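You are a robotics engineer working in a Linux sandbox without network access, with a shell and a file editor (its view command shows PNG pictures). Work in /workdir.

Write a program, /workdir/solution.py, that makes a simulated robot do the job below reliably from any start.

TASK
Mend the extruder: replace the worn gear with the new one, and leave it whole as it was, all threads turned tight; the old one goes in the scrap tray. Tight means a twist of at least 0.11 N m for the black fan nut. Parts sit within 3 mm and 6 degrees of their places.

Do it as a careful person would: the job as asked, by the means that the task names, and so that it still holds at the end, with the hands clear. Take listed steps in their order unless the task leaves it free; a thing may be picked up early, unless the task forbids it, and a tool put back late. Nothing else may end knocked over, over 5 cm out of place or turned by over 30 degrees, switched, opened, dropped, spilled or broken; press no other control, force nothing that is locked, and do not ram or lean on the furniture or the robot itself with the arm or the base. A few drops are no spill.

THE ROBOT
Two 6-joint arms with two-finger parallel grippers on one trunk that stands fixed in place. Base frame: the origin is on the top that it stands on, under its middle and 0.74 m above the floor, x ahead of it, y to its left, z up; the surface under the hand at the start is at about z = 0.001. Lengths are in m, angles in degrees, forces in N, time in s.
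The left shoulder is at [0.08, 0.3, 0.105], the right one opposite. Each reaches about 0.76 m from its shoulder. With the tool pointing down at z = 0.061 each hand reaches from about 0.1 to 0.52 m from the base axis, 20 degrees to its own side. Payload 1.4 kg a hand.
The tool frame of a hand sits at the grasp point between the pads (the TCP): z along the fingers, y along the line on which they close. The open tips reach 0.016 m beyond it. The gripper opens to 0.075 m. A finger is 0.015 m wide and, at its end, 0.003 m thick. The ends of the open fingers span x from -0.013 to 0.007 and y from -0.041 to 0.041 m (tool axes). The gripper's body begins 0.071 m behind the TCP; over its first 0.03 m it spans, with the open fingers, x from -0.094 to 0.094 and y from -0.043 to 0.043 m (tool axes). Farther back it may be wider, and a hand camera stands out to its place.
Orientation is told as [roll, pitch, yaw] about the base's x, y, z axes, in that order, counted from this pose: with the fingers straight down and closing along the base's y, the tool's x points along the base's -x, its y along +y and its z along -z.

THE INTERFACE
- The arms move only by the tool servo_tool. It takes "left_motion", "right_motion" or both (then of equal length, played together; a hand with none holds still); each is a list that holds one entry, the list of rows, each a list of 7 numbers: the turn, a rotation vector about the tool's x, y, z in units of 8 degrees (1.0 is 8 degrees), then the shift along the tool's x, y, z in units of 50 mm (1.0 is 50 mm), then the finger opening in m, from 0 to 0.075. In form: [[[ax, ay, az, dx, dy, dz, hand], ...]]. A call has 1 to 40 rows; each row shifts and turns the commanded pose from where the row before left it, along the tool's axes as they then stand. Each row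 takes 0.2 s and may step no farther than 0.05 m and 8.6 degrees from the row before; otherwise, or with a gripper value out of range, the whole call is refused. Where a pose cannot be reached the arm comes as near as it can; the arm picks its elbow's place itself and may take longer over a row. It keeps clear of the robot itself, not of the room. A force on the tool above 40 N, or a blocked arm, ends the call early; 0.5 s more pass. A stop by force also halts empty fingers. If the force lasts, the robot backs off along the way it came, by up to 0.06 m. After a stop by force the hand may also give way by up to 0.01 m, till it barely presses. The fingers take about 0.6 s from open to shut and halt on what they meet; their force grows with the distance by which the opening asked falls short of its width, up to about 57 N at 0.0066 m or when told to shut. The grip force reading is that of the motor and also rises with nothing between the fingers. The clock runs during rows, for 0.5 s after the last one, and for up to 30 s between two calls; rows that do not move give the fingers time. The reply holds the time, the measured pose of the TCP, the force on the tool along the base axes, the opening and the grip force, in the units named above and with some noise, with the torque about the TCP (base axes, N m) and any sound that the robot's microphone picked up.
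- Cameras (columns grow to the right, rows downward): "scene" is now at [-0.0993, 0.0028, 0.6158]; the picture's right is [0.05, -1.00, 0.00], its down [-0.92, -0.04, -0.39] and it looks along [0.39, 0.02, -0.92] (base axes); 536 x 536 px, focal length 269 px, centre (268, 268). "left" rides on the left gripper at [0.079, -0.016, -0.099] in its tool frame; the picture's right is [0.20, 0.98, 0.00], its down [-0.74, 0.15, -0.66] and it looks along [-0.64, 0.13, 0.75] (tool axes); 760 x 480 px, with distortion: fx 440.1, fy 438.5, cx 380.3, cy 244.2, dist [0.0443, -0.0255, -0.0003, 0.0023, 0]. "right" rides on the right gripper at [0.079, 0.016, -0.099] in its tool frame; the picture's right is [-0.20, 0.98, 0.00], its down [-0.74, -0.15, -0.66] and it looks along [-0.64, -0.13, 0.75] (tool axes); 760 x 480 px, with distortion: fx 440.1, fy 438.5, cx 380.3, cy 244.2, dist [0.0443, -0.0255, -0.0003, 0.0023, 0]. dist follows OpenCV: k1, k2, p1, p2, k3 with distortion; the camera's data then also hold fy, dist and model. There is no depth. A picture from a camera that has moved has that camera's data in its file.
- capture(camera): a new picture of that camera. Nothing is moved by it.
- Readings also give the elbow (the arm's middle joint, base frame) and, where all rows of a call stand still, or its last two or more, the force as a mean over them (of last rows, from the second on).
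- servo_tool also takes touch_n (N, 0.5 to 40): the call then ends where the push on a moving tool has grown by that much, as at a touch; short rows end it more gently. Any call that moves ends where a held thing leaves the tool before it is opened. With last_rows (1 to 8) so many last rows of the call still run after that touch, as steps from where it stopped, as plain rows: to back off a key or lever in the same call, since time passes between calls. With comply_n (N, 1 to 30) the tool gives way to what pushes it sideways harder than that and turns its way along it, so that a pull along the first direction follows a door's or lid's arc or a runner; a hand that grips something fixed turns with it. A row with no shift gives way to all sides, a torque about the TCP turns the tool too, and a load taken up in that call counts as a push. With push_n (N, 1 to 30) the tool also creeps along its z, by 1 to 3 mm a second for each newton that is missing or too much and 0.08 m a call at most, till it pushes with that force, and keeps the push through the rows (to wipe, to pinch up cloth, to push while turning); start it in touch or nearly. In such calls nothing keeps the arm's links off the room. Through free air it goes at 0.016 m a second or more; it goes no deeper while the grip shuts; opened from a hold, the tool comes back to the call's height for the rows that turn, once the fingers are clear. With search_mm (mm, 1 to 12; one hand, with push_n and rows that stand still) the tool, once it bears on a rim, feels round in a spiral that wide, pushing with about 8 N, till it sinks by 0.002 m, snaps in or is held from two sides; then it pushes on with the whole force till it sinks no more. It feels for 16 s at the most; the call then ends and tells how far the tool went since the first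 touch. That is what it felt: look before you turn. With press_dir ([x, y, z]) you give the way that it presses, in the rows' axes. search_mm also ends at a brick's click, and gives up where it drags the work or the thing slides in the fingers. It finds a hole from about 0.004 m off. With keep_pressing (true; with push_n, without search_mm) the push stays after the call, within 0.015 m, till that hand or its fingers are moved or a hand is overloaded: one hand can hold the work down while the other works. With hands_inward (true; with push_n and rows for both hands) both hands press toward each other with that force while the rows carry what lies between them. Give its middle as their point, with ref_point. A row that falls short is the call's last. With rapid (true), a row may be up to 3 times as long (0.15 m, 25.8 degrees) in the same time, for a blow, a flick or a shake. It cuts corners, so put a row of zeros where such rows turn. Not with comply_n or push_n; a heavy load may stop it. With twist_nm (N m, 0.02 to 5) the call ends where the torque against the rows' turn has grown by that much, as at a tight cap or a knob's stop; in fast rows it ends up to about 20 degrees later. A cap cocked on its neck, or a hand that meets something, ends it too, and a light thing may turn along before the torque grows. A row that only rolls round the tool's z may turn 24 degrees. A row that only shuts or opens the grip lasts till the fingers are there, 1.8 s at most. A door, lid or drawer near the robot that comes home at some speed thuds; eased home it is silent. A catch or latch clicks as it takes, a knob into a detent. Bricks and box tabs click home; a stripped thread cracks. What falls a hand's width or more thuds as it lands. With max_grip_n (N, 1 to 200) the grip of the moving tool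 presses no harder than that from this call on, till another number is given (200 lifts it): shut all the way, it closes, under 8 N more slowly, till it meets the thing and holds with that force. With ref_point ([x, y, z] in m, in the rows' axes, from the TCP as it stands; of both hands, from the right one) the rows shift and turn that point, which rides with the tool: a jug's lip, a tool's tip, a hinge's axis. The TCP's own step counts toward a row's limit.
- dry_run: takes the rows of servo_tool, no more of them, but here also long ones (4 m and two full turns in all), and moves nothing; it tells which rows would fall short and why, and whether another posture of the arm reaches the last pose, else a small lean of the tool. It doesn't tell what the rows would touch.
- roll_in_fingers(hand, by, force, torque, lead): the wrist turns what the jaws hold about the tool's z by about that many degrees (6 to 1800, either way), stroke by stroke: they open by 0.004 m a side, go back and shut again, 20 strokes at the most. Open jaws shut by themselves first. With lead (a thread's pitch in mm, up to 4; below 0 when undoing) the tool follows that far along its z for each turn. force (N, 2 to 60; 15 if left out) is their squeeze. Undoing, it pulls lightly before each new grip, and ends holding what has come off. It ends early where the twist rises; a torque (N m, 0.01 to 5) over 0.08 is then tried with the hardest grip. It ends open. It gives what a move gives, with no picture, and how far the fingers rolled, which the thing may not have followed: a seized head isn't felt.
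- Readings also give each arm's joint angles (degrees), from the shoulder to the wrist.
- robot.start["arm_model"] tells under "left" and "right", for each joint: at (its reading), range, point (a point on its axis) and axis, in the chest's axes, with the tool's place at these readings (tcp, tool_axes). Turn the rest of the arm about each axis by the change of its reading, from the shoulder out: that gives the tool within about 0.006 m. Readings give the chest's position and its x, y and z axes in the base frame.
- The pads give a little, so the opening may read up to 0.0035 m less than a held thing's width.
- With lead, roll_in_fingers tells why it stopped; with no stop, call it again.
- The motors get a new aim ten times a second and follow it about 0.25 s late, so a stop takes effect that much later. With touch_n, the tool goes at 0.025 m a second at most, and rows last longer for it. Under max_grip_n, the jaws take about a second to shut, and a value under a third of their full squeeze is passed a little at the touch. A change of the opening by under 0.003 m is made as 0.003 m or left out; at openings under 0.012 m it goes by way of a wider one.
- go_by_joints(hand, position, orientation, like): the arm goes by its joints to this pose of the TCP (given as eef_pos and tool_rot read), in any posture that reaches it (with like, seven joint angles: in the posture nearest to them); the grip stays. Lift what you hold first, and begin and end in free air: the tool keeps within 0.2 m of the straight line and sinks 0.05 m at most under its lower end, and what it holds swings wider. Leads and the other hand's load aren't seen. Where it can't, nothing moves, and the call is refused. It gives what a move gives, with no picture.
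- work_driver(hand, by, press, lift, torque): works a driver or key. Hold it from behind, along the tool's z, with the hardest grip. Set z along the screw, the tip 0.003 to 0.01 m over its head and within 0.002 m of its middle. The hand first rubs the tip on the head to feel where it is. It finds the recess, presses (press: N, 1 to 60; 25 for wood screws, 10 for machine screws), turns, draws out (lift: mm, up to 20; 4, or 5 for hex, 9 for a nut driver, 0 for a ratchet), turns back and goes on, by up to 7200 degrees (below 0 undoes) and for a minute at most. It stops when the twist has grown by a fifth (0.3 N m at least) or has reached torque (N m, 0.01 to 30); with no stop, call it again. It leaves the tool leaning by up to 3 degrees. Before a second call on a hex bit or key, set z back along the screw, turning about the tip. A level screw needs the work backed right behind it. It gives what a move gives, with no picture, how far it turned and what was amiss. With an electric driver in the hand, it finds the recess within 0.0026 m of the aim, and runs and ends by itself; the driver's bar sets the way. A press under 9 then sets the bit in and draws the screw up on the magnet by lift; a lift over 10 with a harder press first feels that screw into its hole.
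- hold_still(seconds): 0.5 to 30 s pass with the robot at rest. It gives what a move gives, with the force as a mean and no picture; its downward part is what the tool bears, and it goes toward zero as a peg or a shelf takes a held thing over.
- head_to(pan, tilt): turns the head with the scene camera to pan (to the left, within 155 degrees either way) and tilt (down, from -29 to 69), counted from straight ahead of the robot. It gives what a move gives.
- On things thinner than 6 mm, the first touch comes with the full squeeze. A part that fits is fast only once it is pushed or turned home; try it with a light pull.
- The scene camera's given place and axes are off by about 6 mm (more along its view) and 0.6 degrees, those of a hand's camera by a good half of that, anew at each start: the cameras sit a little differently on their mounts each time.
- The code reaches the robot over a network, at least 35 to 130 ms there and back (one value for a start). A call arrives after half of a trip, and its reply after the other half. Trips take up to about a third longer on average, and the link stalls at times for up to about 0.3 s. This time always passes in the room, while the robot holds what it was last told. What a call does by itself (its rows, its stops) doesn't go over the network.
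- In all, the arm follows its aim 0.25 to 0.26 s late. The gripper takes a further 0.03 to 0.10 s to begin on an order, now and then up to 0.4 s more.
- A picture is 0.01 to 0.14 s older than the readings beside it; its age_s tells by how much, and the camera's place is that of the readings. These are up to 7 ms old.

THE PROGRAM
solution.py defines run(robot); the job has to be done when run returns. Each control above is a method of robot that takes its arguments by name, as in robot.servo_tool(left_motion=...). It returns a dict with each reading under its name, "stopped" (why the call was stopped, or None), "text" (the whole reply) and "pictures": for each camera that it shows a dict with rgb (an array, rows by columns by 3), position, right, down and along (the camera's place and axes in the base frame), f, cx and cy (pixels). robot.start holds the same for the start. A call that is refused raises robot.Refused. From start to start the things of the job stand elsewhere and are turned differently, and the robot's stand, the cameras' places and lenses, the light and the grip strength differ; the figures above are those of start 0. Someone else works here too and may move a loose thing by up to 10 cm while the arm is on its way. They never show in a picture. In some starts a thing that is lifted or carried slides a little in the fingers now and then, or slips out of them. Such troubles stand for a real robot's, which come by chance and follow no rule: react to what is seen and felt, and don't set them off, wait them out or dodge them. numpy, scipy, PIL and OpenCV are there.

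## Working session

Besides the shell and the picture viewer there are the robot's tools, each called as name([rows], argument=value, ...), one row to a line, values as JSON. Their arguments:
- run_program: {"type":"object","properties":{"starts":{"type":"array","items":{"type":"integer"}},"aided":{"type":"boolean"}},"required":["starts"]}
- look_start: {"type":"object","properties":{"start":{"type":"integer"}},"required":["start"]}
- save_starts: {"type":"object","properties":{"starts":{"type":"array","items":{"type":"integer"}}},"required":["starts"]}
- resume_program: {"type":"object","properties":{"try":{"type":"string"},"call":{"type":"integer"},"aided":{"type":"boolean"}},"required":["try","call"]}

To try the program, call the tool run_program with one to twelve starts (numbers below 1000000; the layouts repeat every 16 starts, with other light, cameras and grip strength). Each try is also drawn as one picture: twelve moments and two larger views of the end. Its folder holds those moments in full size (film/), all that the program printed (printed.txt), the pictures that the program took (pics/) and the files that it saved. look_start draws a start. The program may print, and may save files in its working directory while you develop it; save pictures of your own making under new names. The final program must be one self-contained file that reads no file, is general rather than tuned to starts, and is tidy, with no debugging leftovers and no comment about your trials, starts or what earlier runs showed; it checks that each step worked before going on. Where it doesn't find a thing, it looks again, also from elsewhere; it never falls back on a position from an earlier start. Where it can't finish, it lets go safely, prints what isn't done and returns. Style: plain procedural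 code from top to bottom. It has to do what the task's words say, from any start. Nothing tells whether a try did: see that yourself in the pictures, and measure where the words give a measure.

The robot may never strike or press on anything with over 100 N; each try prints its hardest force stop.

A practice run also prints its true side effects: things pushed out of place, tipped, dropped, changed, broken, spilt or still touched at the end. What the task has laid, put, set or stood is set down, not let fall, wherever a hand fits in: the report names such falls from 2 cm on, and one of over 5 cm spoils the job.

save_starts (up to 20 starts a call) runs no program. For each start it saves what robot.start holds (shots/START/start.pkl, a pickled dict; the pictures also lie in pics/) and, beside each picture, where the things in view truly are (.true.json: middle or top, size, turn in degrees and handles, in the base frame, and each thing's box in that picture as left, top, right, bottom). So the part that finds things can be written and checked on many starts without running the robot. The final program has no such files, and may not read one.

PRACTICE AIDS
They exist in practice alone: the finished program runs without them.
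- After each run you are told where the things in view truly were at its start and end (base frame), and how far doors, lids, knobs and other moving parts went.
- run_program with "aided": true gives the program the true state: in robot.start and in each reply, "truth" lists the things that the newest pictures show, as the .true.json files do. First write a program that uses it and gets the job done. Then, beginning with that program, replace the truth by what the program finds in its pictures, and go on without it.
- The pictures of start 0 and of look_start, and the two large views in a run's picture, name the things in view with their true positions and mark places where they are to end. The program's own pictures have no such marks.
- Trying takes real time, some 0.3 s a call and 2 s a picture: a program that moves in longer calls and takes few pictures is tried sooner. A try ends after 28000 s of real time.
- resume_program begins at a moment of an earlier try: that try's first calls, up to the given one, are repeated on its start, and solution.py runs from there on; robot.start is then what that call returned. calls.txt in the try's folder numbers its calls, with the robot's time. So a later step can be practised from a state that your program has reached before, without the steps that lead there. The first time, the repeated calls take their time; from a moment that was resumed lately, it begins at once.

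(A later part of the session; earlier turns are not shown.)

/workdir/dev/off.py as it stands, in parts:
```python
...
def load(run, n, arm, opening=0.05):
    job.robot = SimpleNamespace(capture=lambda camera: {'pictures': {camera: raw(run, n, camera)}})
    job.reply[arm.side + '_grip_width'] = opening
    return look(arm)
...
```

View /workdir/pics/m.png

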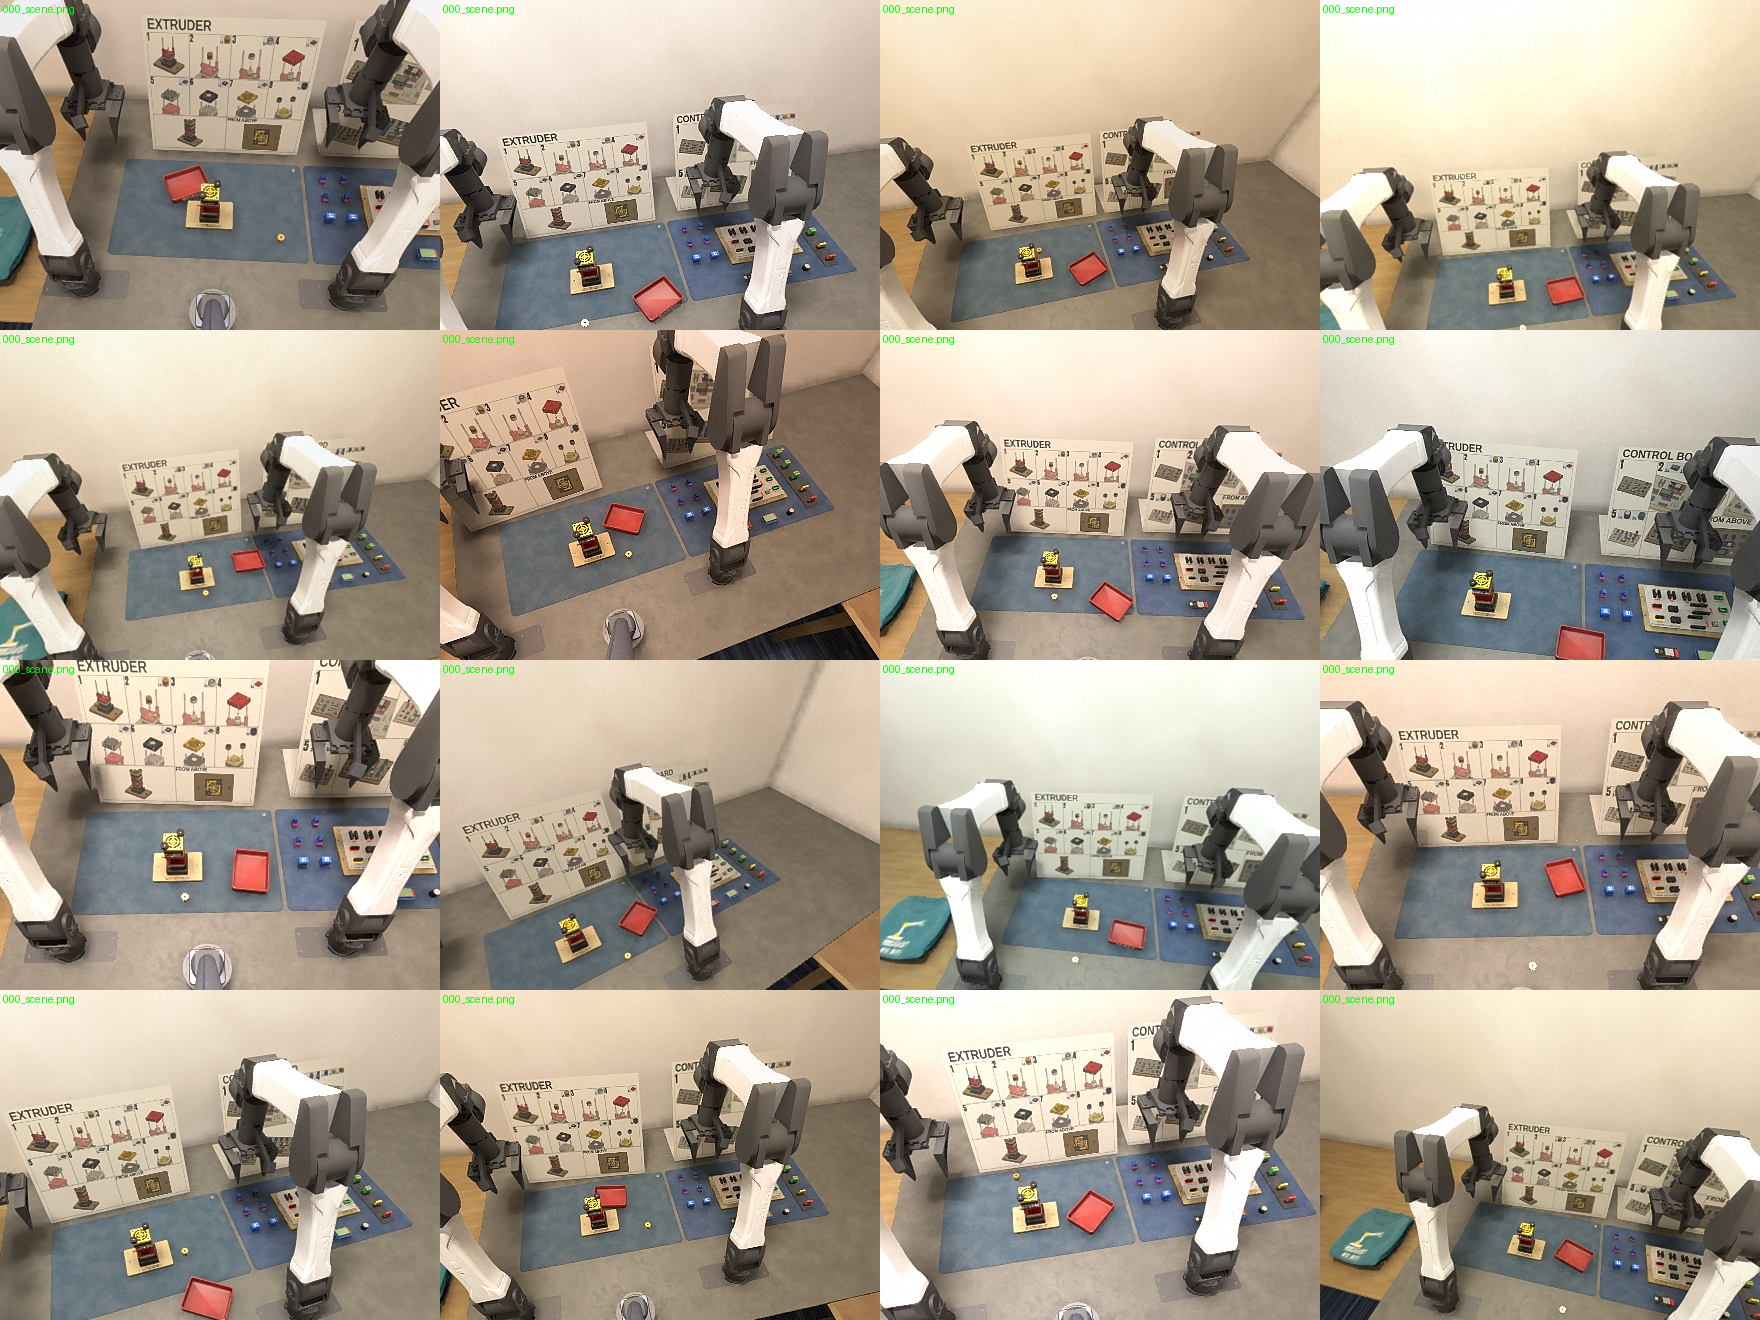

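```bash
cd /workdir; grep -E "undo|do |tight|held|rest|off|on " runs/008_start3/printed.txt | cut -c1-190 | sed -n '1,75p'; grep -c . runs/008_start3/calls.txt; tail -2 runs/008_start3/calls.txt | cut -c1-200; ls -la --time-style=full-iso runs/008_start3 | head -8; python3 - <<'E'
import pickle
s=pickle.load(open('shots/0/start.pkl','rb')); print(s['arm_model']['left']['range'])
E
```

```text
[30 50.2] undo 0 tip [ 16.73 -16.23 117.42] rot [  1.12 -11.49   9.51] F [-1.   2.  -8.3] M [-0.07  0.   -0.04] g 0.0151 16.2 q [47.1 26.9 67.6 77.7 96.6 55.7] 
[35 60.3] undo 1 tip [ 16.34 -16.47 119.  ] rot [  1.03 -11.5    9.6 ] F [ 1.3 -3.  -2.9] M [ 0.06 -0.01 -0.05] g 0.016 16.3 q [47.2 26.8 67.4 78.  96.6 55.9] 
[40 71.5] undo 2 tip [ 16.92 -16.41 118.73] rot [  0.86 -12.1    9.37] F [ 3.  -3.7 -0.9] M [-0.02  0.11 -0.05] g 0.0151 16.3 q [47.3 26.4 68.2 77.2 96.9 55.7] 
[44 81.5] undo 3 tip [ 16.   -16.17 118.72] rot [  1.02 -11.69   9.3 ] F [ 1.1 -1.4 -4.8] M [-0.02  0.02 -0.07] g 0.016 15.4 q [47.2 26.5 67.9 77.7 96.7 55.7] 
[48 91.1] undo 4 tip [ 17.42 -16.4  117.76] rot [  1.25 -11.79   9.61] F [ -2.7   1.9 -10.3] M [-0.09  0.03 -0.04] g 0.0153 17.2 q [47.2 26.9 67.6 77.7 97.  55.9] 
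[55 104.7] undo 5 tip [ 16.9  -16.26 119.35] rot [  1.07 -12.01   9.59] F [-1.1 -0.1  0.3] M [ 0.    0.02 -0.03] g 0.0157 16.1 q [47.3 26.5 67.8 77.6 97.  55.9] 
[61 117.1] undo 6 tip [ 16.47 -16.47 119.08] rot [  1.41 -11.57   9.33] F [ 3.1 -2.7 -2. ] M [ 0.02  0.04 -0.02] g 0.016 16.6 q [47.3 27.3 66.7 78.5 96.9 55.7] 
[69 131.0] undo 7 tip [ 16.54 -16.3  119.02] rot [  0.88 -12.12   9.67] F [-0.3  1.6 -1. ] M [ 0.01 -0.04  0.  ] g 0.0151 16.7 q [47.3 26.3 68.2 77.3 97.  56. ] 
[74 142.9] undo 8 tip [ 16.08 -16.51 120.76] rot [  1.34 -11.6    9.62] F [-0.5  1.5 -5.7] M [-0.06 -0.04 -0.01] g 0.0158 16.5 q [47.4 27.2 66.5 78.8 96.9 56.1] 
[83 159.0] undo 9 tip [ 16.44 -16.51 121.22] rot [  0.95 -11.81   9.59] F [-0.9  1.1 -5.5] M [-0.09 -0.01 -0.02] g 0.0151 16.2 q [47.2 26.7 67.1 78.2 96.8 55.9] 
[87 169.5] undo 10 tip [ 16.25 -16.47 120.82] rot [  1.13 -11.5    9.61] F [-2.6  1.6 -5.2] M [-0.03  0.02 -0.01] g 0.0158 16.6 q [47.2 27.1 66.6 78.7 96.7 55.9] 
[92 180.9] undo 11 tip [ 16.28 -16.34 121.09] rot [  0.85 -11.62   9.69] F [ 2.3 -4.6  0.6] M [0.13 0.   0.04] g 0.0151 16.4 q [47.2 26.6 67.3 78.1 96.6 55.9] 
[97 192.4] undo 12 tip [ 16.38 -16.56 120.33] rot [  1.14 -11.6    9.61] F [-2.2  0.6 -4.9] M [-0.01  0.01 -0.01] g 0.0158 16.7 q [47.3 26.9 66.9 78.4 96.8 56. ] 
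[106 207.9] undo 13 tip [ 16.84 -16.24 122.  ] rot [  0.95 -11.51   9.7 ] F [ 1.2 -2.5 -4.1] M [0.04 0.07 0.01] g 0.0151 15.1 q [47.1 26.9 66.5 78.7 96.6 55.9] 
[113 222.1] undo 14 tip [ 16.24 -16.92 121.72] rot [  0.95 -11.81   9.49] F [ 0.7 -2.   0.1] M [-0.05  0.05 -0.03] g 0.0158 16.7 q [47.3 26.7 67.1 78.2 96.8 55.8] 
[123 239.1] undo 15 tip [ 16.13 -17.06 121.94] rot [  1.17 -11.73  10.  ] F [-3.2  2.9 -7.4] M [-0.09  0.   -0.03] g 0.0151 16.2 q [47.4 27.  66.4 78.9 96.9 56.5] 
[128 250.1] undo 16 tip [ 15.51 -16.87 121.44] rot [  1.11 -11.69   9.21] F [ 1.9 -0.9 -0.8] M [-0.04  0.   -0.08] g 0.0158 16.1 q [47.4 26.9 66.8 78.6 96.8 55.7] 
[133 261.3] undo 17 tip [ 17.05 -16.33 121.8 ] rot [  1.33 -11.88   9.21] F [-2.3  2.  -6.1] M [-0.08  0.02  0.01] g 0.0151 16.3 q [47.3 27.1 66.3 78.8 97.1 55.7] 
[138 272.9] undo 18 tip [ 15.72 -17.25 124.41] rot [  0.95 -11.72   9.59] F [ 0.   0.4 -1. ] M [-0.01  0.06 -0.01] g 0.0158 16.7 q [47.3 26.8 66.1 79.1 96.7 56.1] 
[140 274.9] off tip [ 15.84 -15.92 136.91] rot [  0.79 -11.76  10.08] F [ 0.2 -0.6 -0.2] M [-0.02  0.   -0.01] g 0.0158 16.3 q [47.2 27.1 62.8 82.  96.7 56.4] 
[149 285.4] on tip [ 17.61 -15.93 126.87] rot [  1.12 -11.95  10.04] F [ 1.5 -0.5 -0.8] M [-0.05 -0.03  0.02] g 0.0158 17.0 q [47.6 27.  65.3 79.8 97.9 56.5] stopped in row 6 (left hand): th
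[158 297.6] do 0 tip [ 15.07 -18.07 121.51] rot [ -11.92   -8.51 -109.19] F [-2.1  2.3  0.2] M [-0.02  0.02  0.03] g 0.0151 16.5 q [ 49.5  26.5  67.1  78.2  76.9 -60.2] 
[167 313.1] do 1 tip [ 15.29 -17.31 120.83] rot [ -11.71   -8.4  -109.12] F [ 1.9 -2.8  5.7] M [0.06 0.06 0.03] g 0.0158 15.9 q [ 49.5  26.5  67.4  78.   77.1 -60.1] 
[173 326.7] do 2 tip [ 15.22 -17.33 119.62] rot [ -11.88   -8.31 -108.74] F [-0.9  0.6  1.4] M [0.   0.05 0.05] g 0.0151 16.5 q [ 49.4  26.5  67.6  77.8  77.  -59.8] 
[179 340.0] do 3 tip [ 15.57 -16.85 120.16] rot [ -11.58   -8.17 -109.15] F [-2.7  2.2  1.1] M [-0.07 -0.03  0.04] g 0.0158 16.6 q [ 49.5  26.6  67.4  78.1  77.2 -60.1] 
[183 351.4] do 4 tip [ 15.52 -16.77 119.45] rot [ -11.45   -8.36 -109.12] F [ 1.4 -1.9  5.1] M [ 0.05  0.06 -0.02] g 0.0158 16.3 q [ 49.5  26.3  68.   77.6  77.3 -60.1] 
[189 365.6] do 5 tip [ 15.58 -16.79 120.35] rot [ -11.92   -8.05 -108.78] F [-1.2  2.3  1.8] M [0.01 0.02 0.01] g 0.0151 16.4 q [ 49.3  26.7  67.2  78.3  77.  -59.9] 
[194 377.0] do 6 tip [ 15.44 -17.13 119.48] rot [ -11.27   -8.18 -108.86] F [ 0.8 -0.9  2.9] M [0.   0.   0.04] g 0.016 16.5 q [ 49.6  26.5  67.7  77.8  77.4 -59.7] 
[203 394.0] do 7 tip [ 15.25 -17.79 119.38] rot [ -11.93   -8.68 -109.07] F [-2.8  2.3  0. ] M [-0.05 -0.07  0.05] g 0.0151 15.9 q [ 49.4  26.2  68.1  77.4  76.8 -60.1] 
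[208 406.1] do 8 tip [ 15.71 -16.55 118.1 ] rot [ -11.91   -8.51 -109.1 ] F [-1.   0.7  0.9] M [-0.04 -0.02  0.02] g 0.0158 16.1 q [ 49.3  26.2  68.4  77.2  76.9 -60.3] 
[213 418.4] do 9 tip [ 15.43 -17.23 118.47] rot [ -11.65   -8.06 -109.27] F [-0.9  2.1  1.9] M [-0.03  0.    0.02] g 0.0158 16.4 q [ 49.5  26.7  67.6  77.9  77.2 -60.2] 
[217 429.6] do 10 tip [ 15.4  -16.79 118.84] rot [ -11.54   -8.43 -109.11] F [ 2.  -1.8  5.1] M [0.11 0.12 0.01] g 0.0151 16.7 q [ 49.5  26.3  68.2  77.5  77.2 -60.1] 
[222 441.4] do 11 tip [ 15.68 -16.3  118.09] rot [ -11.65   -7.83 -109.01] F [-1.4  1.1  2. ] M [-0.03 -0.01  0.04] g 0.016 16.1 q [ 49.4  26.8  67.6  78.   77.2 -60.1] 
[226 453.1] do 12 tip [ 15.31 -16.69 117.99] rot [ -11.9    -7.68 -109.23] F [-2.7  2.3  1.2] M [-0.04 -0.08  0.05] g 0.0151 15.8 q [ 49.4  27.   67.4  78.2  77.  -60.4] 
[231 464.2] do 13 tip [ 15.2  -17.46 118.26] rot [ -11.77   -8.06 -108.97] F [ 0.2 -1.6  3.6] M [-0.02  0.07  0.03] g 0.0158 16.1 q [ 49.5  26.7  67.8  77.7  77.1 -59.9] 
[236 475.8] do 14 tip [ 15.24 -17.6  117.93] rot [ -11.72   -8.34 -108.83] F [ 1.5 -2.1  4.9] M [-0.01 -0.05  0.03] g 0.0151 16.6 q [ 49.5  26.4  68.2  77.3  77.  -59.8] 
[241 488.1] do 15 tip [ 15.42 -16.59 118.  ] rot [ -11.49   -7.82 -108.62] F [-0.1  0.7  0.4] M [0.01 0.   0.03] g 0.0158 16.2 q [ 49.5  26.8  67.7  77.8  77.3 -59.6] 
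[245 499.1] do 16 tip [ 15.24 -17.17 117.62] rot [ -11.38   -7.78 -108.53] F [ 0.4 -0.5  3.3] M [0.   0.   0.03] g 0.0158 16.7 q [ 49.6  26.9  67.5  78.   77.4 -59.5] 
[251 513.2] do 17 tip [ 15.36 -17.24 117.31] rot [ -11.71   -8.58 -108.89] F [-2.3  2.2  2.2] M [-0.06 -0.07  0.02] g 0.0151 15.9 q [ 49.5  26.1  68.8  76.8  77.1 -59.9] 
[257 529.0] do 18 tip [ 15.66 -16.95 116.12] rot [ -11.51   -8.51 -107.34] F [-0.7  0.8  0.8] M [ 0.05 -0.03 -0.05] g 0.0151 16.6 q [ 49.4  26.2  68.9  76.5  77.3 -58.4] stopped in row 15 (l
[268 544.3] rest tip [ 16.64 -17.07 116.92] rot [ -3.71 -11.77 -35.19] F [-1.3  0.6 -0.4] M [-0.07  0.    0.04] g 0.0157 56.1 q [48.4 25.3 70.3 70.9 90.5 12.2] 
[269 545.5] tight 0.05 tip [ 16.38 -17.29 116.92] rot [ -3.84 -11.69 -36.29] F [ 0.9 -0.8  1.5] M [ 0.14 -0.14 -0.02] g 0.0157 55.5 q [48.4 25.3 70.3 70.9 90.2 11.2] stopped in row 3 (left h
[270 547.1] held tip [ 16.26 -17.31 116.81] rot [ -3.93 -11.66 -36.3 ] F [1.2 0.  1.4] M [-0.07  0.05 -0.04] g 0.0157 55.3 q [48.4 25.3 70.3 70.9 90.2 11.1] 
[279 556.8] rest tip [ 17.65 -16.85 117.61] rot [ -3.68 -11.46 -34.91] F [-0.3  0.5  0.4] M [-0.01 -0.03  0.  ] g 0.0157 55.8 q [48.2 25.8 69.3 71.7 90.4 12.3] 
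[280 559.1] tight 0.1 tip [ 17.08 -17.37 117.63] rot [ -4.47 -11.28 -41.17] F [-0.1  0.1  1.1] M [-0.05  0.01  0.  ] g 0.0157 55.6 q [48.4 25.7 69.5 71.2 89.   6.3] stopped in row 5 (left ha
[281 560.8] held tip [ 16.95 -17.49 117.62] rot [ -4.57 -11.24 -41.18] F [ 0.8 -0.1  0.1] M [0.01 0.   0.01] g 0.0157 56.1 q [48.4 25.7 69.5 71.2 88.9  6.3] 
[292 572.9] rest tip [ 16.27 -16.67 116.4 ] rot [ -3.79 -11.55 -34.72] F [-0.3  0.3 -0.4] M [-0.05  0.07  0.06] g 0.0153 56.4 q [48.3 25.4 70.3 71.  90.4 12.5] 
[293 576.5] tight 0.15 tip [ 15.73 -16.85 116.73] rot [ -5.04 -11.27 -44.35] F [ 1.  -1.4  1.1] M [-0.11 -0.03  0.05] g 0.0151 55.9 q [48.4 25.3 70.5 70.5 88.2  3.2] stopped in row 6 (left h
[294 578.1] held tip [ 15.73 -16.85 116.73] rot [ -5.04 -11.27 -44.35] F [ 0.6 -0.7  1.6] M [0.05 0.05 0.09] g 0.0151 56.4 q [48.4 25.3 70.5 70.5 88.2  3.2] 
[305 590.5] rest tip [ 17.4  -17.   117.29] rot [ -3.81 -11.64 -34.62] F [ 0.7 -1.2  2.4] M [ 0.04  0.   -0.03] g 0.0148 56.3 q [48.2 25.5 69.9 71.1 90.4 12.6] 
[306 592.8] tight 0.2 tip [ 17.61 -16.91 117.39] rot [ -4.54 -11.4  -39.79] F [-1.8  0.1 -0.7] M [ 0.07 -0.03 -0.01] g 0.0148 56.0 q [48.1 25.6 69.8 71.  89.1  7.4] stopped in row 4 (left ha
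[307 594.4] held tip [ 17.51 -16.91 117.39] rot [ -4.54 -11.4  -39.79] F [-0.1 -0.3  1.4] M [ 0.03 -0.03 -0.04] g 0.0148 56.2 q [48.1 25.6 69.8 71.  89.1  7.4] 
[318 606.2] rest tip [ 15.79 -17.27 116.5 ] rot [ -3.79 -11.55 -34.72] F [ 0.1 -0.4  0.1] M [ 0.09  0.14 -0.01] g 0.0149 55.9 q [48.4 25.3 70.4 70.9 90.4 12.7] 
[319 610.4] tight 0.25 tip [ 15.52 -18.08 116.37] rot [ -5.42 -11.41 -49.37] F [ 1.7 -1.   2. ] M [ 0.06  0.14 -0.08] g 0.0148 55.8 q [48.7 25.2 70.6 70.3 87.5 -1.4] stopped in row 10 (left 
[320 612.0] held tip [ 15.42 -18.08 116.27] rot [ -5.42 -11.41 -49.37] F [ 1.7 -0.8  1.2] M [0.02 0.12 0.  ] g 0.0148 55.9 q [48.7 25.2 70.6 70.3 87.5 -1.4] 
[331 624.7] rest tip [ 16.57 -16.21 117.18] rot [ -3.93 -11.59 -34.83] F [-0.6 -0.5  0.5] M [0.03 0.02 0.  ] g 0.0155 55.8 q [48.2 25.2 70.4 71.  90.2 12.4] 
[332 629.9] tight 0.3 tip [ 15.65 -17.88 117.18] rot [ -6.6  -11.29 -57.49] F [ 2.  -1.1  0.9] M [-0.04  0.29  0.03] g 0.0148 56.4 q [48.7 25.  70.7 70.3 85.5 -9.4] stopped in row 13 (left h
[333 631.5] held tip [ 15.65 -17.88 117.18] rot [ -6.6  -11.29 -57.49] F [ 1.6 -0.1  0.7] M [0.01 0.03 0.08] g 0.0148 56.3 q [48.7 25.  70.7 70.3 85.5 -9.4] 
[340 639.5] rest tip [ 16.07 -15.83 116.42] rot [ -3.66 -11.48 -34.71] F [ 1.9 -1.6  1.5] M [-0.01  0.02  0.02] g 0.0157 55.8 q [48.3 25.4 70.2 71.2 90.5 12.5] 
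[341 646.3] tight 0.4 tip [ 15.45 -18.61 116.69] rot [ -8.37 -10.56 -74.59] F [ 2.  -0.9  1.7] M [ 0.03  0.21 -0.07] g 0.0148 55.9 q [ 49.   25.4  70.2  71.5  82.1 -26. ] stopped in row 23 (
[342 647.9] held tip [ 15.41 -18.62 116.59] rot [ -8.47 -10.48 -74.7 ] F [ 1.9 -1.2  1.8] M [0.03 0.11 0.01] g 0.0148 55.9 q [ 49.   25.4  70.2  71.5  82.  -26. ] 
[352 660.4] rest tip [ 16.45 -16.36 116.9 ] rot [ -3.75 -11.45 -34.72] F [ 1.5 -0.8  1.5] M [-0.19 -0.08  0.09] g 0.0149 57.0 q [48.2 25.5 70.1 71.2 90.3 12.5] 
[353 666.1] tight 0.5 tip [ 15.18 -17.3  116.73] rot [ -7.   -10.73 -61.68] F [-1.3  1.9 -0.4] M [-0.04  0.01  0.07] g 0.0151 56.3 q [ 48.7  25.4  70.2  70.9  84.5 -13.5] stopped in row 17 (
[354 667.7] held tip [ 15.29 -17.2  116.73] rot [ -6.99 -10.73 -61.58] F [ 0.2  0.  -0.1] M [0.04 0.02 0.07] g 0.0149 55.8 q [ 48.7  25.3  70.3  70.9  84.6 -13.4] 
[365 681.0] rest tip [ 15.73 -15.21 116.58] rot [ -3.98 -11.47 -34.74] F [-1.   0.   0.6] M [-0.06  0.   -0.01] g 0.0157 55.8 q [48.2 24.9 70.9 70.8 90.2 12.4] 
[366 689.7] tight 0.7 tip [ 14.62 -15.73 116.93] rot [-10.1   -9.39 -92.31] F [0.7 0.9 0.5] M [-0.16  0.17  0.35] g 0.0157 55.8 q [ 49.2  25.5  69.9  73.9  79.2 -43.5] 
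[367 691.3] held tip [ 14.73 -15.69 116.95] rot [-10.01  -9.35 -92.81] F [ 0.4  0.4 -0.6] M [-0.1   0.03  0.27] g 0.0157 56.4 q [ 49.2  25.5  70.   74.   79.1 -43.9] 
368
367 691.3 s hold_still
368 691.4 s capture
total 1960
drwxr-xr-x  4 agent agent    4096 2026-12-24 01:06:27.866069025 +0000 .
drwxr-xr-x 10 agent agent    4096 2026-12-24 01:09:36.554075922 +0000 ..
-rw-r--r--  1 agent agent    8216 1970-01-01 00:00:00.000000000 +0000 calls.txt
drwxr-xr-x  2 agent agent    4096 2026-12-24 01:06:27.834069024 +0000 film
-rw-r--r--  1 agent agent 1053233 1970-01-01 00:00:00.000000000 +0000 film.png
-rw-r--r--  1 agent agent  125438 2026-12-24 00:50:13.092996029 +0000 fit_0006_001.jpg
-rw-r--r--  1 agent agent  123372 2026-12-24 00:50:18.194033585 +0000 fit_0008_002.jpg
[[-148.0, 173.0], [-88.0, 118.0], [0.0, 0.0], [2.0, 175.0], [-88.0, 88.0], [2.0, 178.0], [-118.0, 118.0]]
```

```bash
cd /workdir; grep -E "^[01] cmd" runs/009_start6/printed.txt | cut -c1-150
```

```text
1 cmd -4 tool -4.4 nut -84.0 F [ 1.1 -1.5  4.3] M [ 0.03  0.01 -0.04] roll 0.021 g 0.0156 28.2
1 cmd 2 tool 1.2 nut -79.0 F [1.7 0.3 4.8] M [ 0.05  0.05 -0.07] roll -0.081 g 0.0156 27.8
1 cmd 8 tool 7.1 nut -73.0 F [ 1.7 -0.5  1.4] M [-0.02  0.02 -0.05] roll -0.020 g 0.0156 28.2
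1 cmd 14 tool 13.4 nut -66.0 F [ 1.  -1.1  0.3] M [0.06 0.01 0.02] roll 0.076 g 0.0156 28.1
1 cmd 20 tool 19.6 nut -60.0 F [ 1.3 -0.7  0.4] M [ 0.    0.04 -0.01] roll 0.037 g 0.0156 28.1
1 cmd 26 tool 25.4 nut -54.0 F [ 1.1 -1.5  1. ] M [ 0.04  0.   -0.05] roll 0.028 g 0.0156 27.9
1 cmd 32 tool 31.3 nut -47.0 F [ 0.2 -1.   0.6] M [-0.03  0.01  0.  ] roll 0.041 g 0.0156 27.6
1 cmd 26 tool 26.4 nut -50.0 F [-0.4  0.7  0.2] M [ 0.01 -0.05  0.  ] roll -0.035 g 0.0156 27.2
1 cmd 20 tool 20.5 nut -54.0 F [-1.1 -0.6 -2.5] M [-0.01 -0.05  0.03] roll 0.037 g 0.0153 26.6
1 cmd 14 tool 14.4 nut -55.0 F [0.2 0.8 0.7] M [-0.03  0.03 -0.02] roll -0.051 g 0.015 28.0
1 cmd 8 tool 8.3 nut -60.0 F [-0.3 -0.8  0.1] M [ 0.01 -0.03 -0.01] roll 0.022 g 0.015 27.4
1 cmd 2 tool 2.4 nut -65.0 F [-0.4  0.6 -0.6] M [0.04 0.01 0.03] roll 0.003 g 0.015 27.3
1 cmd -4 tool -3.2 nut -71.0 F [ 0.1 -0.9  0.4] M [ 0.01 -0.01  0.04] roll 0.078 g 0.015 27.4
1 cmd -10 tool -9.4 nut -77.0 F [-2.3  0.9  1.1] M [-0.04 -0.02  0.03] roll 0.008 g 0.015 27.3
1 cmd -16 tool -15.3 nut -82.0 F [-1.5  1.7 -0.2] M [-0.05 -0.01  0.06] roll 0.006 g 0.015 27.8
1 cmd -22 tool -21.4 nut -88.0 F [1.7 0.2 1. ] M [-0.03  0.06  0.06] roll 0.026 g 0.015 27.5
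1 cmd -28 tool -27.2 nut -93.0 F [-0.7  1.   0.8] M [-0.06  0.    0.05] roll 0.026 g 0.015 27.8
1 cmd -34 tool -33.1 nut -99.0 F [ 1.  -1.  -0.6] M [0.04 0.   0.04] roll 0.052 g 0.015 28.0
1 cmd -40 tool -38.9 nut -104.0 F [-1.3  0.1  0.5] M [ 0.01 -0.05  0.06] roll 0.092 g 0.015 27.5
1 cmd -46 tool -45.2 nut -110.0 F [-1.   0.2  1.7] M [-0.01 -0.02  0.06] roll 0.085 g 0.015 27.5
1 cmd -52 tool -50.6 nut -115.0 F [ 0.7 -1.   0. ] M [ 0.06 -0.08  0.1 ] roll 0.104 g 0.015 27.4
1 cmd -58 tool -56.9 nut -121.0 F [-1.5 -0.8  0.8] M [-0.08 -0.07  0.11] roll 0.182 g 0.015 28.4
1 cmd -64 tool -62.6 nut -126.0 F [-0.9 -0.9  0.9] M [0.03 0.07 0.1 ] roll 0.153 g 0.015 28.4
1 cmd -70 tool -68.5 nut -131.0 F [-0.5 -1.5  2.1] M [-0.05 -0.1   0.17] roll 0.213 g 0.015 28.5
1 cmd -76 tool -74.5 nut -136.0 F [-0.9 -1.1 -0.7] M [ 0.01 -0.06  0.17] roll 0.219 g 0.0153 28.8
1 cmd -82 tool -80.7 nut -139.0 F [-1.8  0.7 -0.5] M [-0.04 -0.03  0.12] roll 0.191 g 0.0153 30.7
1 cmd -88 tool -86.6 nut -140.0 F [-1.  -0.2  0.5] M [-0.02 -0.06  0.14] roll 0.183 g 0.0156 31.9
1 cmd -94 tool -92.6 nut -141.0 F [ 1.6 -0.9  3. ] M [-0.05 -0.03  0.11] roll 0.039 g 0.0159 33.1
1 cmd -100 tool -98.9 nut -141.0 F [ 1.6 -0.8  1.7] M [-0.04  0.09  0.1 ] roll 0.027 g 0.0159 33.3
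1 cmd -106 tool -105.3 nut -141.0 F [-0.3 -1.   1.1] M [ 0.   -0.04  0.03] roll 0.031 g 0.0156 31.8
1 cmd -100 tool -101.4 nut -140.0 F [0.4 0.  0. ] M [ 0.08  0.09 -0.11] roll -0.127 g 0.0159 32.5
1 cmd -94 tool -95.2 nut -139.0 F [ 0.7 -1.   2.7] M [ 0.07  0.16 -0.08] roll -0.115 g 0.0159 33.3
1 cmd -88 tool -88.9 nut -139.0 F [ 0.6 -0.9 -1.1] M [ 0.07  0.03 -0.04] roll -0.065 g 0.0159 32.8
1 cmd -82 tool -82.8 nut -138.0 F [ 1.6 -1.3  2.1] M [ 0.14  0.13 -0.03] roll -0.092 g 0.0156 31.7
1 cmd -76 tool -76.4 nut -138.0 F [ 0.5 -0.3  0.9] M [-0.04  0.12  0.04] roll 0.023 g 0.0153 28.9
0 cmd -4 tool -5.0 nut -85.0 F [ 0.   0.7 -1.5] M [-0.1  -0.02 -0.08] roll -0.095 g 0.0156 58.1
0 cmd 2 tool 1.1 nut -79.0 F [-0.1 -0.1  0.3] M [-0.05 -0.02 -0.02] roll -0.009 g 0.0156 57.8
0 cmd 8 tool 7.1 nut -73.0 F [0.  0.3 0.2] M [-0.01  0.   -0.03] roll -0.041 g 0.0153 57.3
0 cmd 14 tool 13.1 nut -67.0 F [-2.3  0.1  0.2] M [-0.08 -0.07 -0.03] roll -0.043 g 0.0153 57.9
0 cmd 20 tool 19.1 nut -60.0 F [-0.3  1.4  0.7] M [-0.03  0.15 -0.04] roll -0.105 g 0.0153 57.9
0 cmd 26 tool 25.3 nut -54.0 F [-0.2  0.7  1.8] M [ 0.05  0.12 -0.06] roll -0.105 g 0.0153 57.5
0 cmd 32 tool 31.3 nut -47.0 F [-1.8  0.6  0.9] M [-0.11 -0.06 -0.01] roll -0.055 g 0.0153 57.4
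0 cmd 26 tool 26.2 nut -52.0 F [-1.4  1.  -0.1] M [-0.13  0.14 -0.02] roll -0.078 g 0.0153 58.1
0 cmd 20 tool 20.3 nut -57.0 F [-1.   0.5 -0.2] M [-0.06  0.05  0.02] roll -0.010 g 0.0153 58.6
0 cmd 14 tool 14.3 nut -63.0 F [ 0.  -0.3  0.3] M [ 0.04  0.25 -0.01] roll -0.011 g 0.0153 58.2
0 cmd 8 tool 8.1 nut -69.0 F [ 1.4 -1.8  1.4] M [ 0.14 -0.05  0.01] roll 0.077 g 0.0153 58.3
0 cmd 2 tool 2.5 nut -74.0 F [ 0.6 -1.5  1.2] M [ 0.   -0.11  0.02] roll 0.086 g 0.0153 57.9
0 cmd -4 tool -3.7 nut -79.0 F [ 1.9 -0.8 -0.8] M [0.   0.07 0.  ] roll 0.030 g 0.0153 57.9
0 cmd -10 tool -9.5 nut -84.0 F [-0.6 -0.5 -0.2] M [0.1  0.19 0.01] roll 0.027 g 0.015 57.7
0 cmd -16 tool -15.7 nut -89.0 F [ 3.6 -1.1  0.7] M [ 0.03  0.24 -0.01] roll -0.001 g 0.015 58.3
0 cmd -22 tool -21.7 nut -93.0 F [-1.7  0.9 -0.1] M [-0.06 -0.17  0.  ] roll -0.010 g 0.015 57.8
0 cmd -28 tool -27.5 nut -97.0 F [-1.1  0.8  0.2] M [ 0.   -0.16  0.  ] roll -0.019 g 0.0147 57.9
0 cmd -34 tool -33.4 nut -102.0 F [-1.9  1.9  0.3] M [-0.13  0.12  0.06] roll 0.061 g 0.0147 58.2
0 cmd -40 tool -39.2 nut -107.0 F [-0.9 -0.2 -0.2] M [-0.08  0.02  0.04] roll 0.081 g 0.0147 57.3
0 cmd -46 tool -45.1 nut -113.0 F [ 1.  -0.9  2.3] M [0.02 0.06 0.08] roll 0.081 g 0.0147 57.9
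0 cmd -52 tool -50.7 nut -118.0 F [-0.4 -0.9 -0.2] M [-0.02  0.05  0.07] roll 0.114 g 0.0147 57.6
0 cmd -58 tool -56.6 nut -124.0 F [ 0.9 -0.7  1.6] M [-0.01  0.08  0.07] roll 0.064 g 0.0147 57.8
0 cmd -64 tool -62.8 nut -130.0 F [ 0.8 -1.4  1.6] M [ 0.02 -0.01  0.12] roll 0.114 g 0.0147 58.3
0 cmd -70 tool -68.8 nut -135.0 F [-2.4  0.   0.2] M [-0.08 -0.04  0.15] roll 0.243 g 0.0147 58.3
0 cmd -76 tool -74.4 nut -141.0 F [ 0.5 -1.3  1.6] M [ 0.01 -0.03  0.19] roll 0.178 g 0.0147 58.0
0 cmd -82 tool -80.5 nut -146.0 F [-1.2 -1.8 -0.8] M [ 0.01 -0.11  0.22] roll 0.265 g 0.0147 58.2
0 cmd -88 tool -86.3 nut -152.0 F [ 1.  -1.9 -0.1] M [-0.03 -0.04  0.23] roll 0.184 g 0.0147 57.8
0 cmd -94 tool -92.0 nut -158.0 F [ 0.  -1.8  1.1] M [-0.01 -0.1   0.22] roll 0.200 g 0.0147 57.7
0 cmd -100 tool -98.1 nut -163.0 F [-2.  -0.1  0.8] M [-0.1  -0.07  0.25] roll 0.319 g 0.0147 58.3
0 cmd -106 tool -104.0 nut -168.0 F [-2.  -0.6 -0.6] M [ 0.05 -0.01  0.3 ] roll 0.374 g 0.0147 58.3
0 cmd -100 tool -100.9 nut -168.0 F [0.3 0.5 0.1] M [ 0.01  0.08 -0.01] roll -0.007 g 0.0147 58.1
0 cmd -94 tool -95.7 nut -165.0 F [ 1.7 -0.9  1.4] M [-0.01  0.09 -0.19] roll -0.252 g 0.0147 58.2
0 cmd -88 tool -90.2 nut -160.0 F [ 0.1  1.  -0.6] M [ 0.    0.13 -0.2 ] roll -0.184 g 0.0147 58.2
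0 cmd -82 tool -83.8 nut -154.0 F [-1.6  1.6 -0.5] M [-0.07  0.09 -0.18] roll -0.104 g 0.0147 58.1
0 cmd -76 tool -77.6 nut -148.0 F [ 0.8  0.  -0.4] M [-0.03  0.17 -0.16] roll -0.168 g 0.0147 57.8
```

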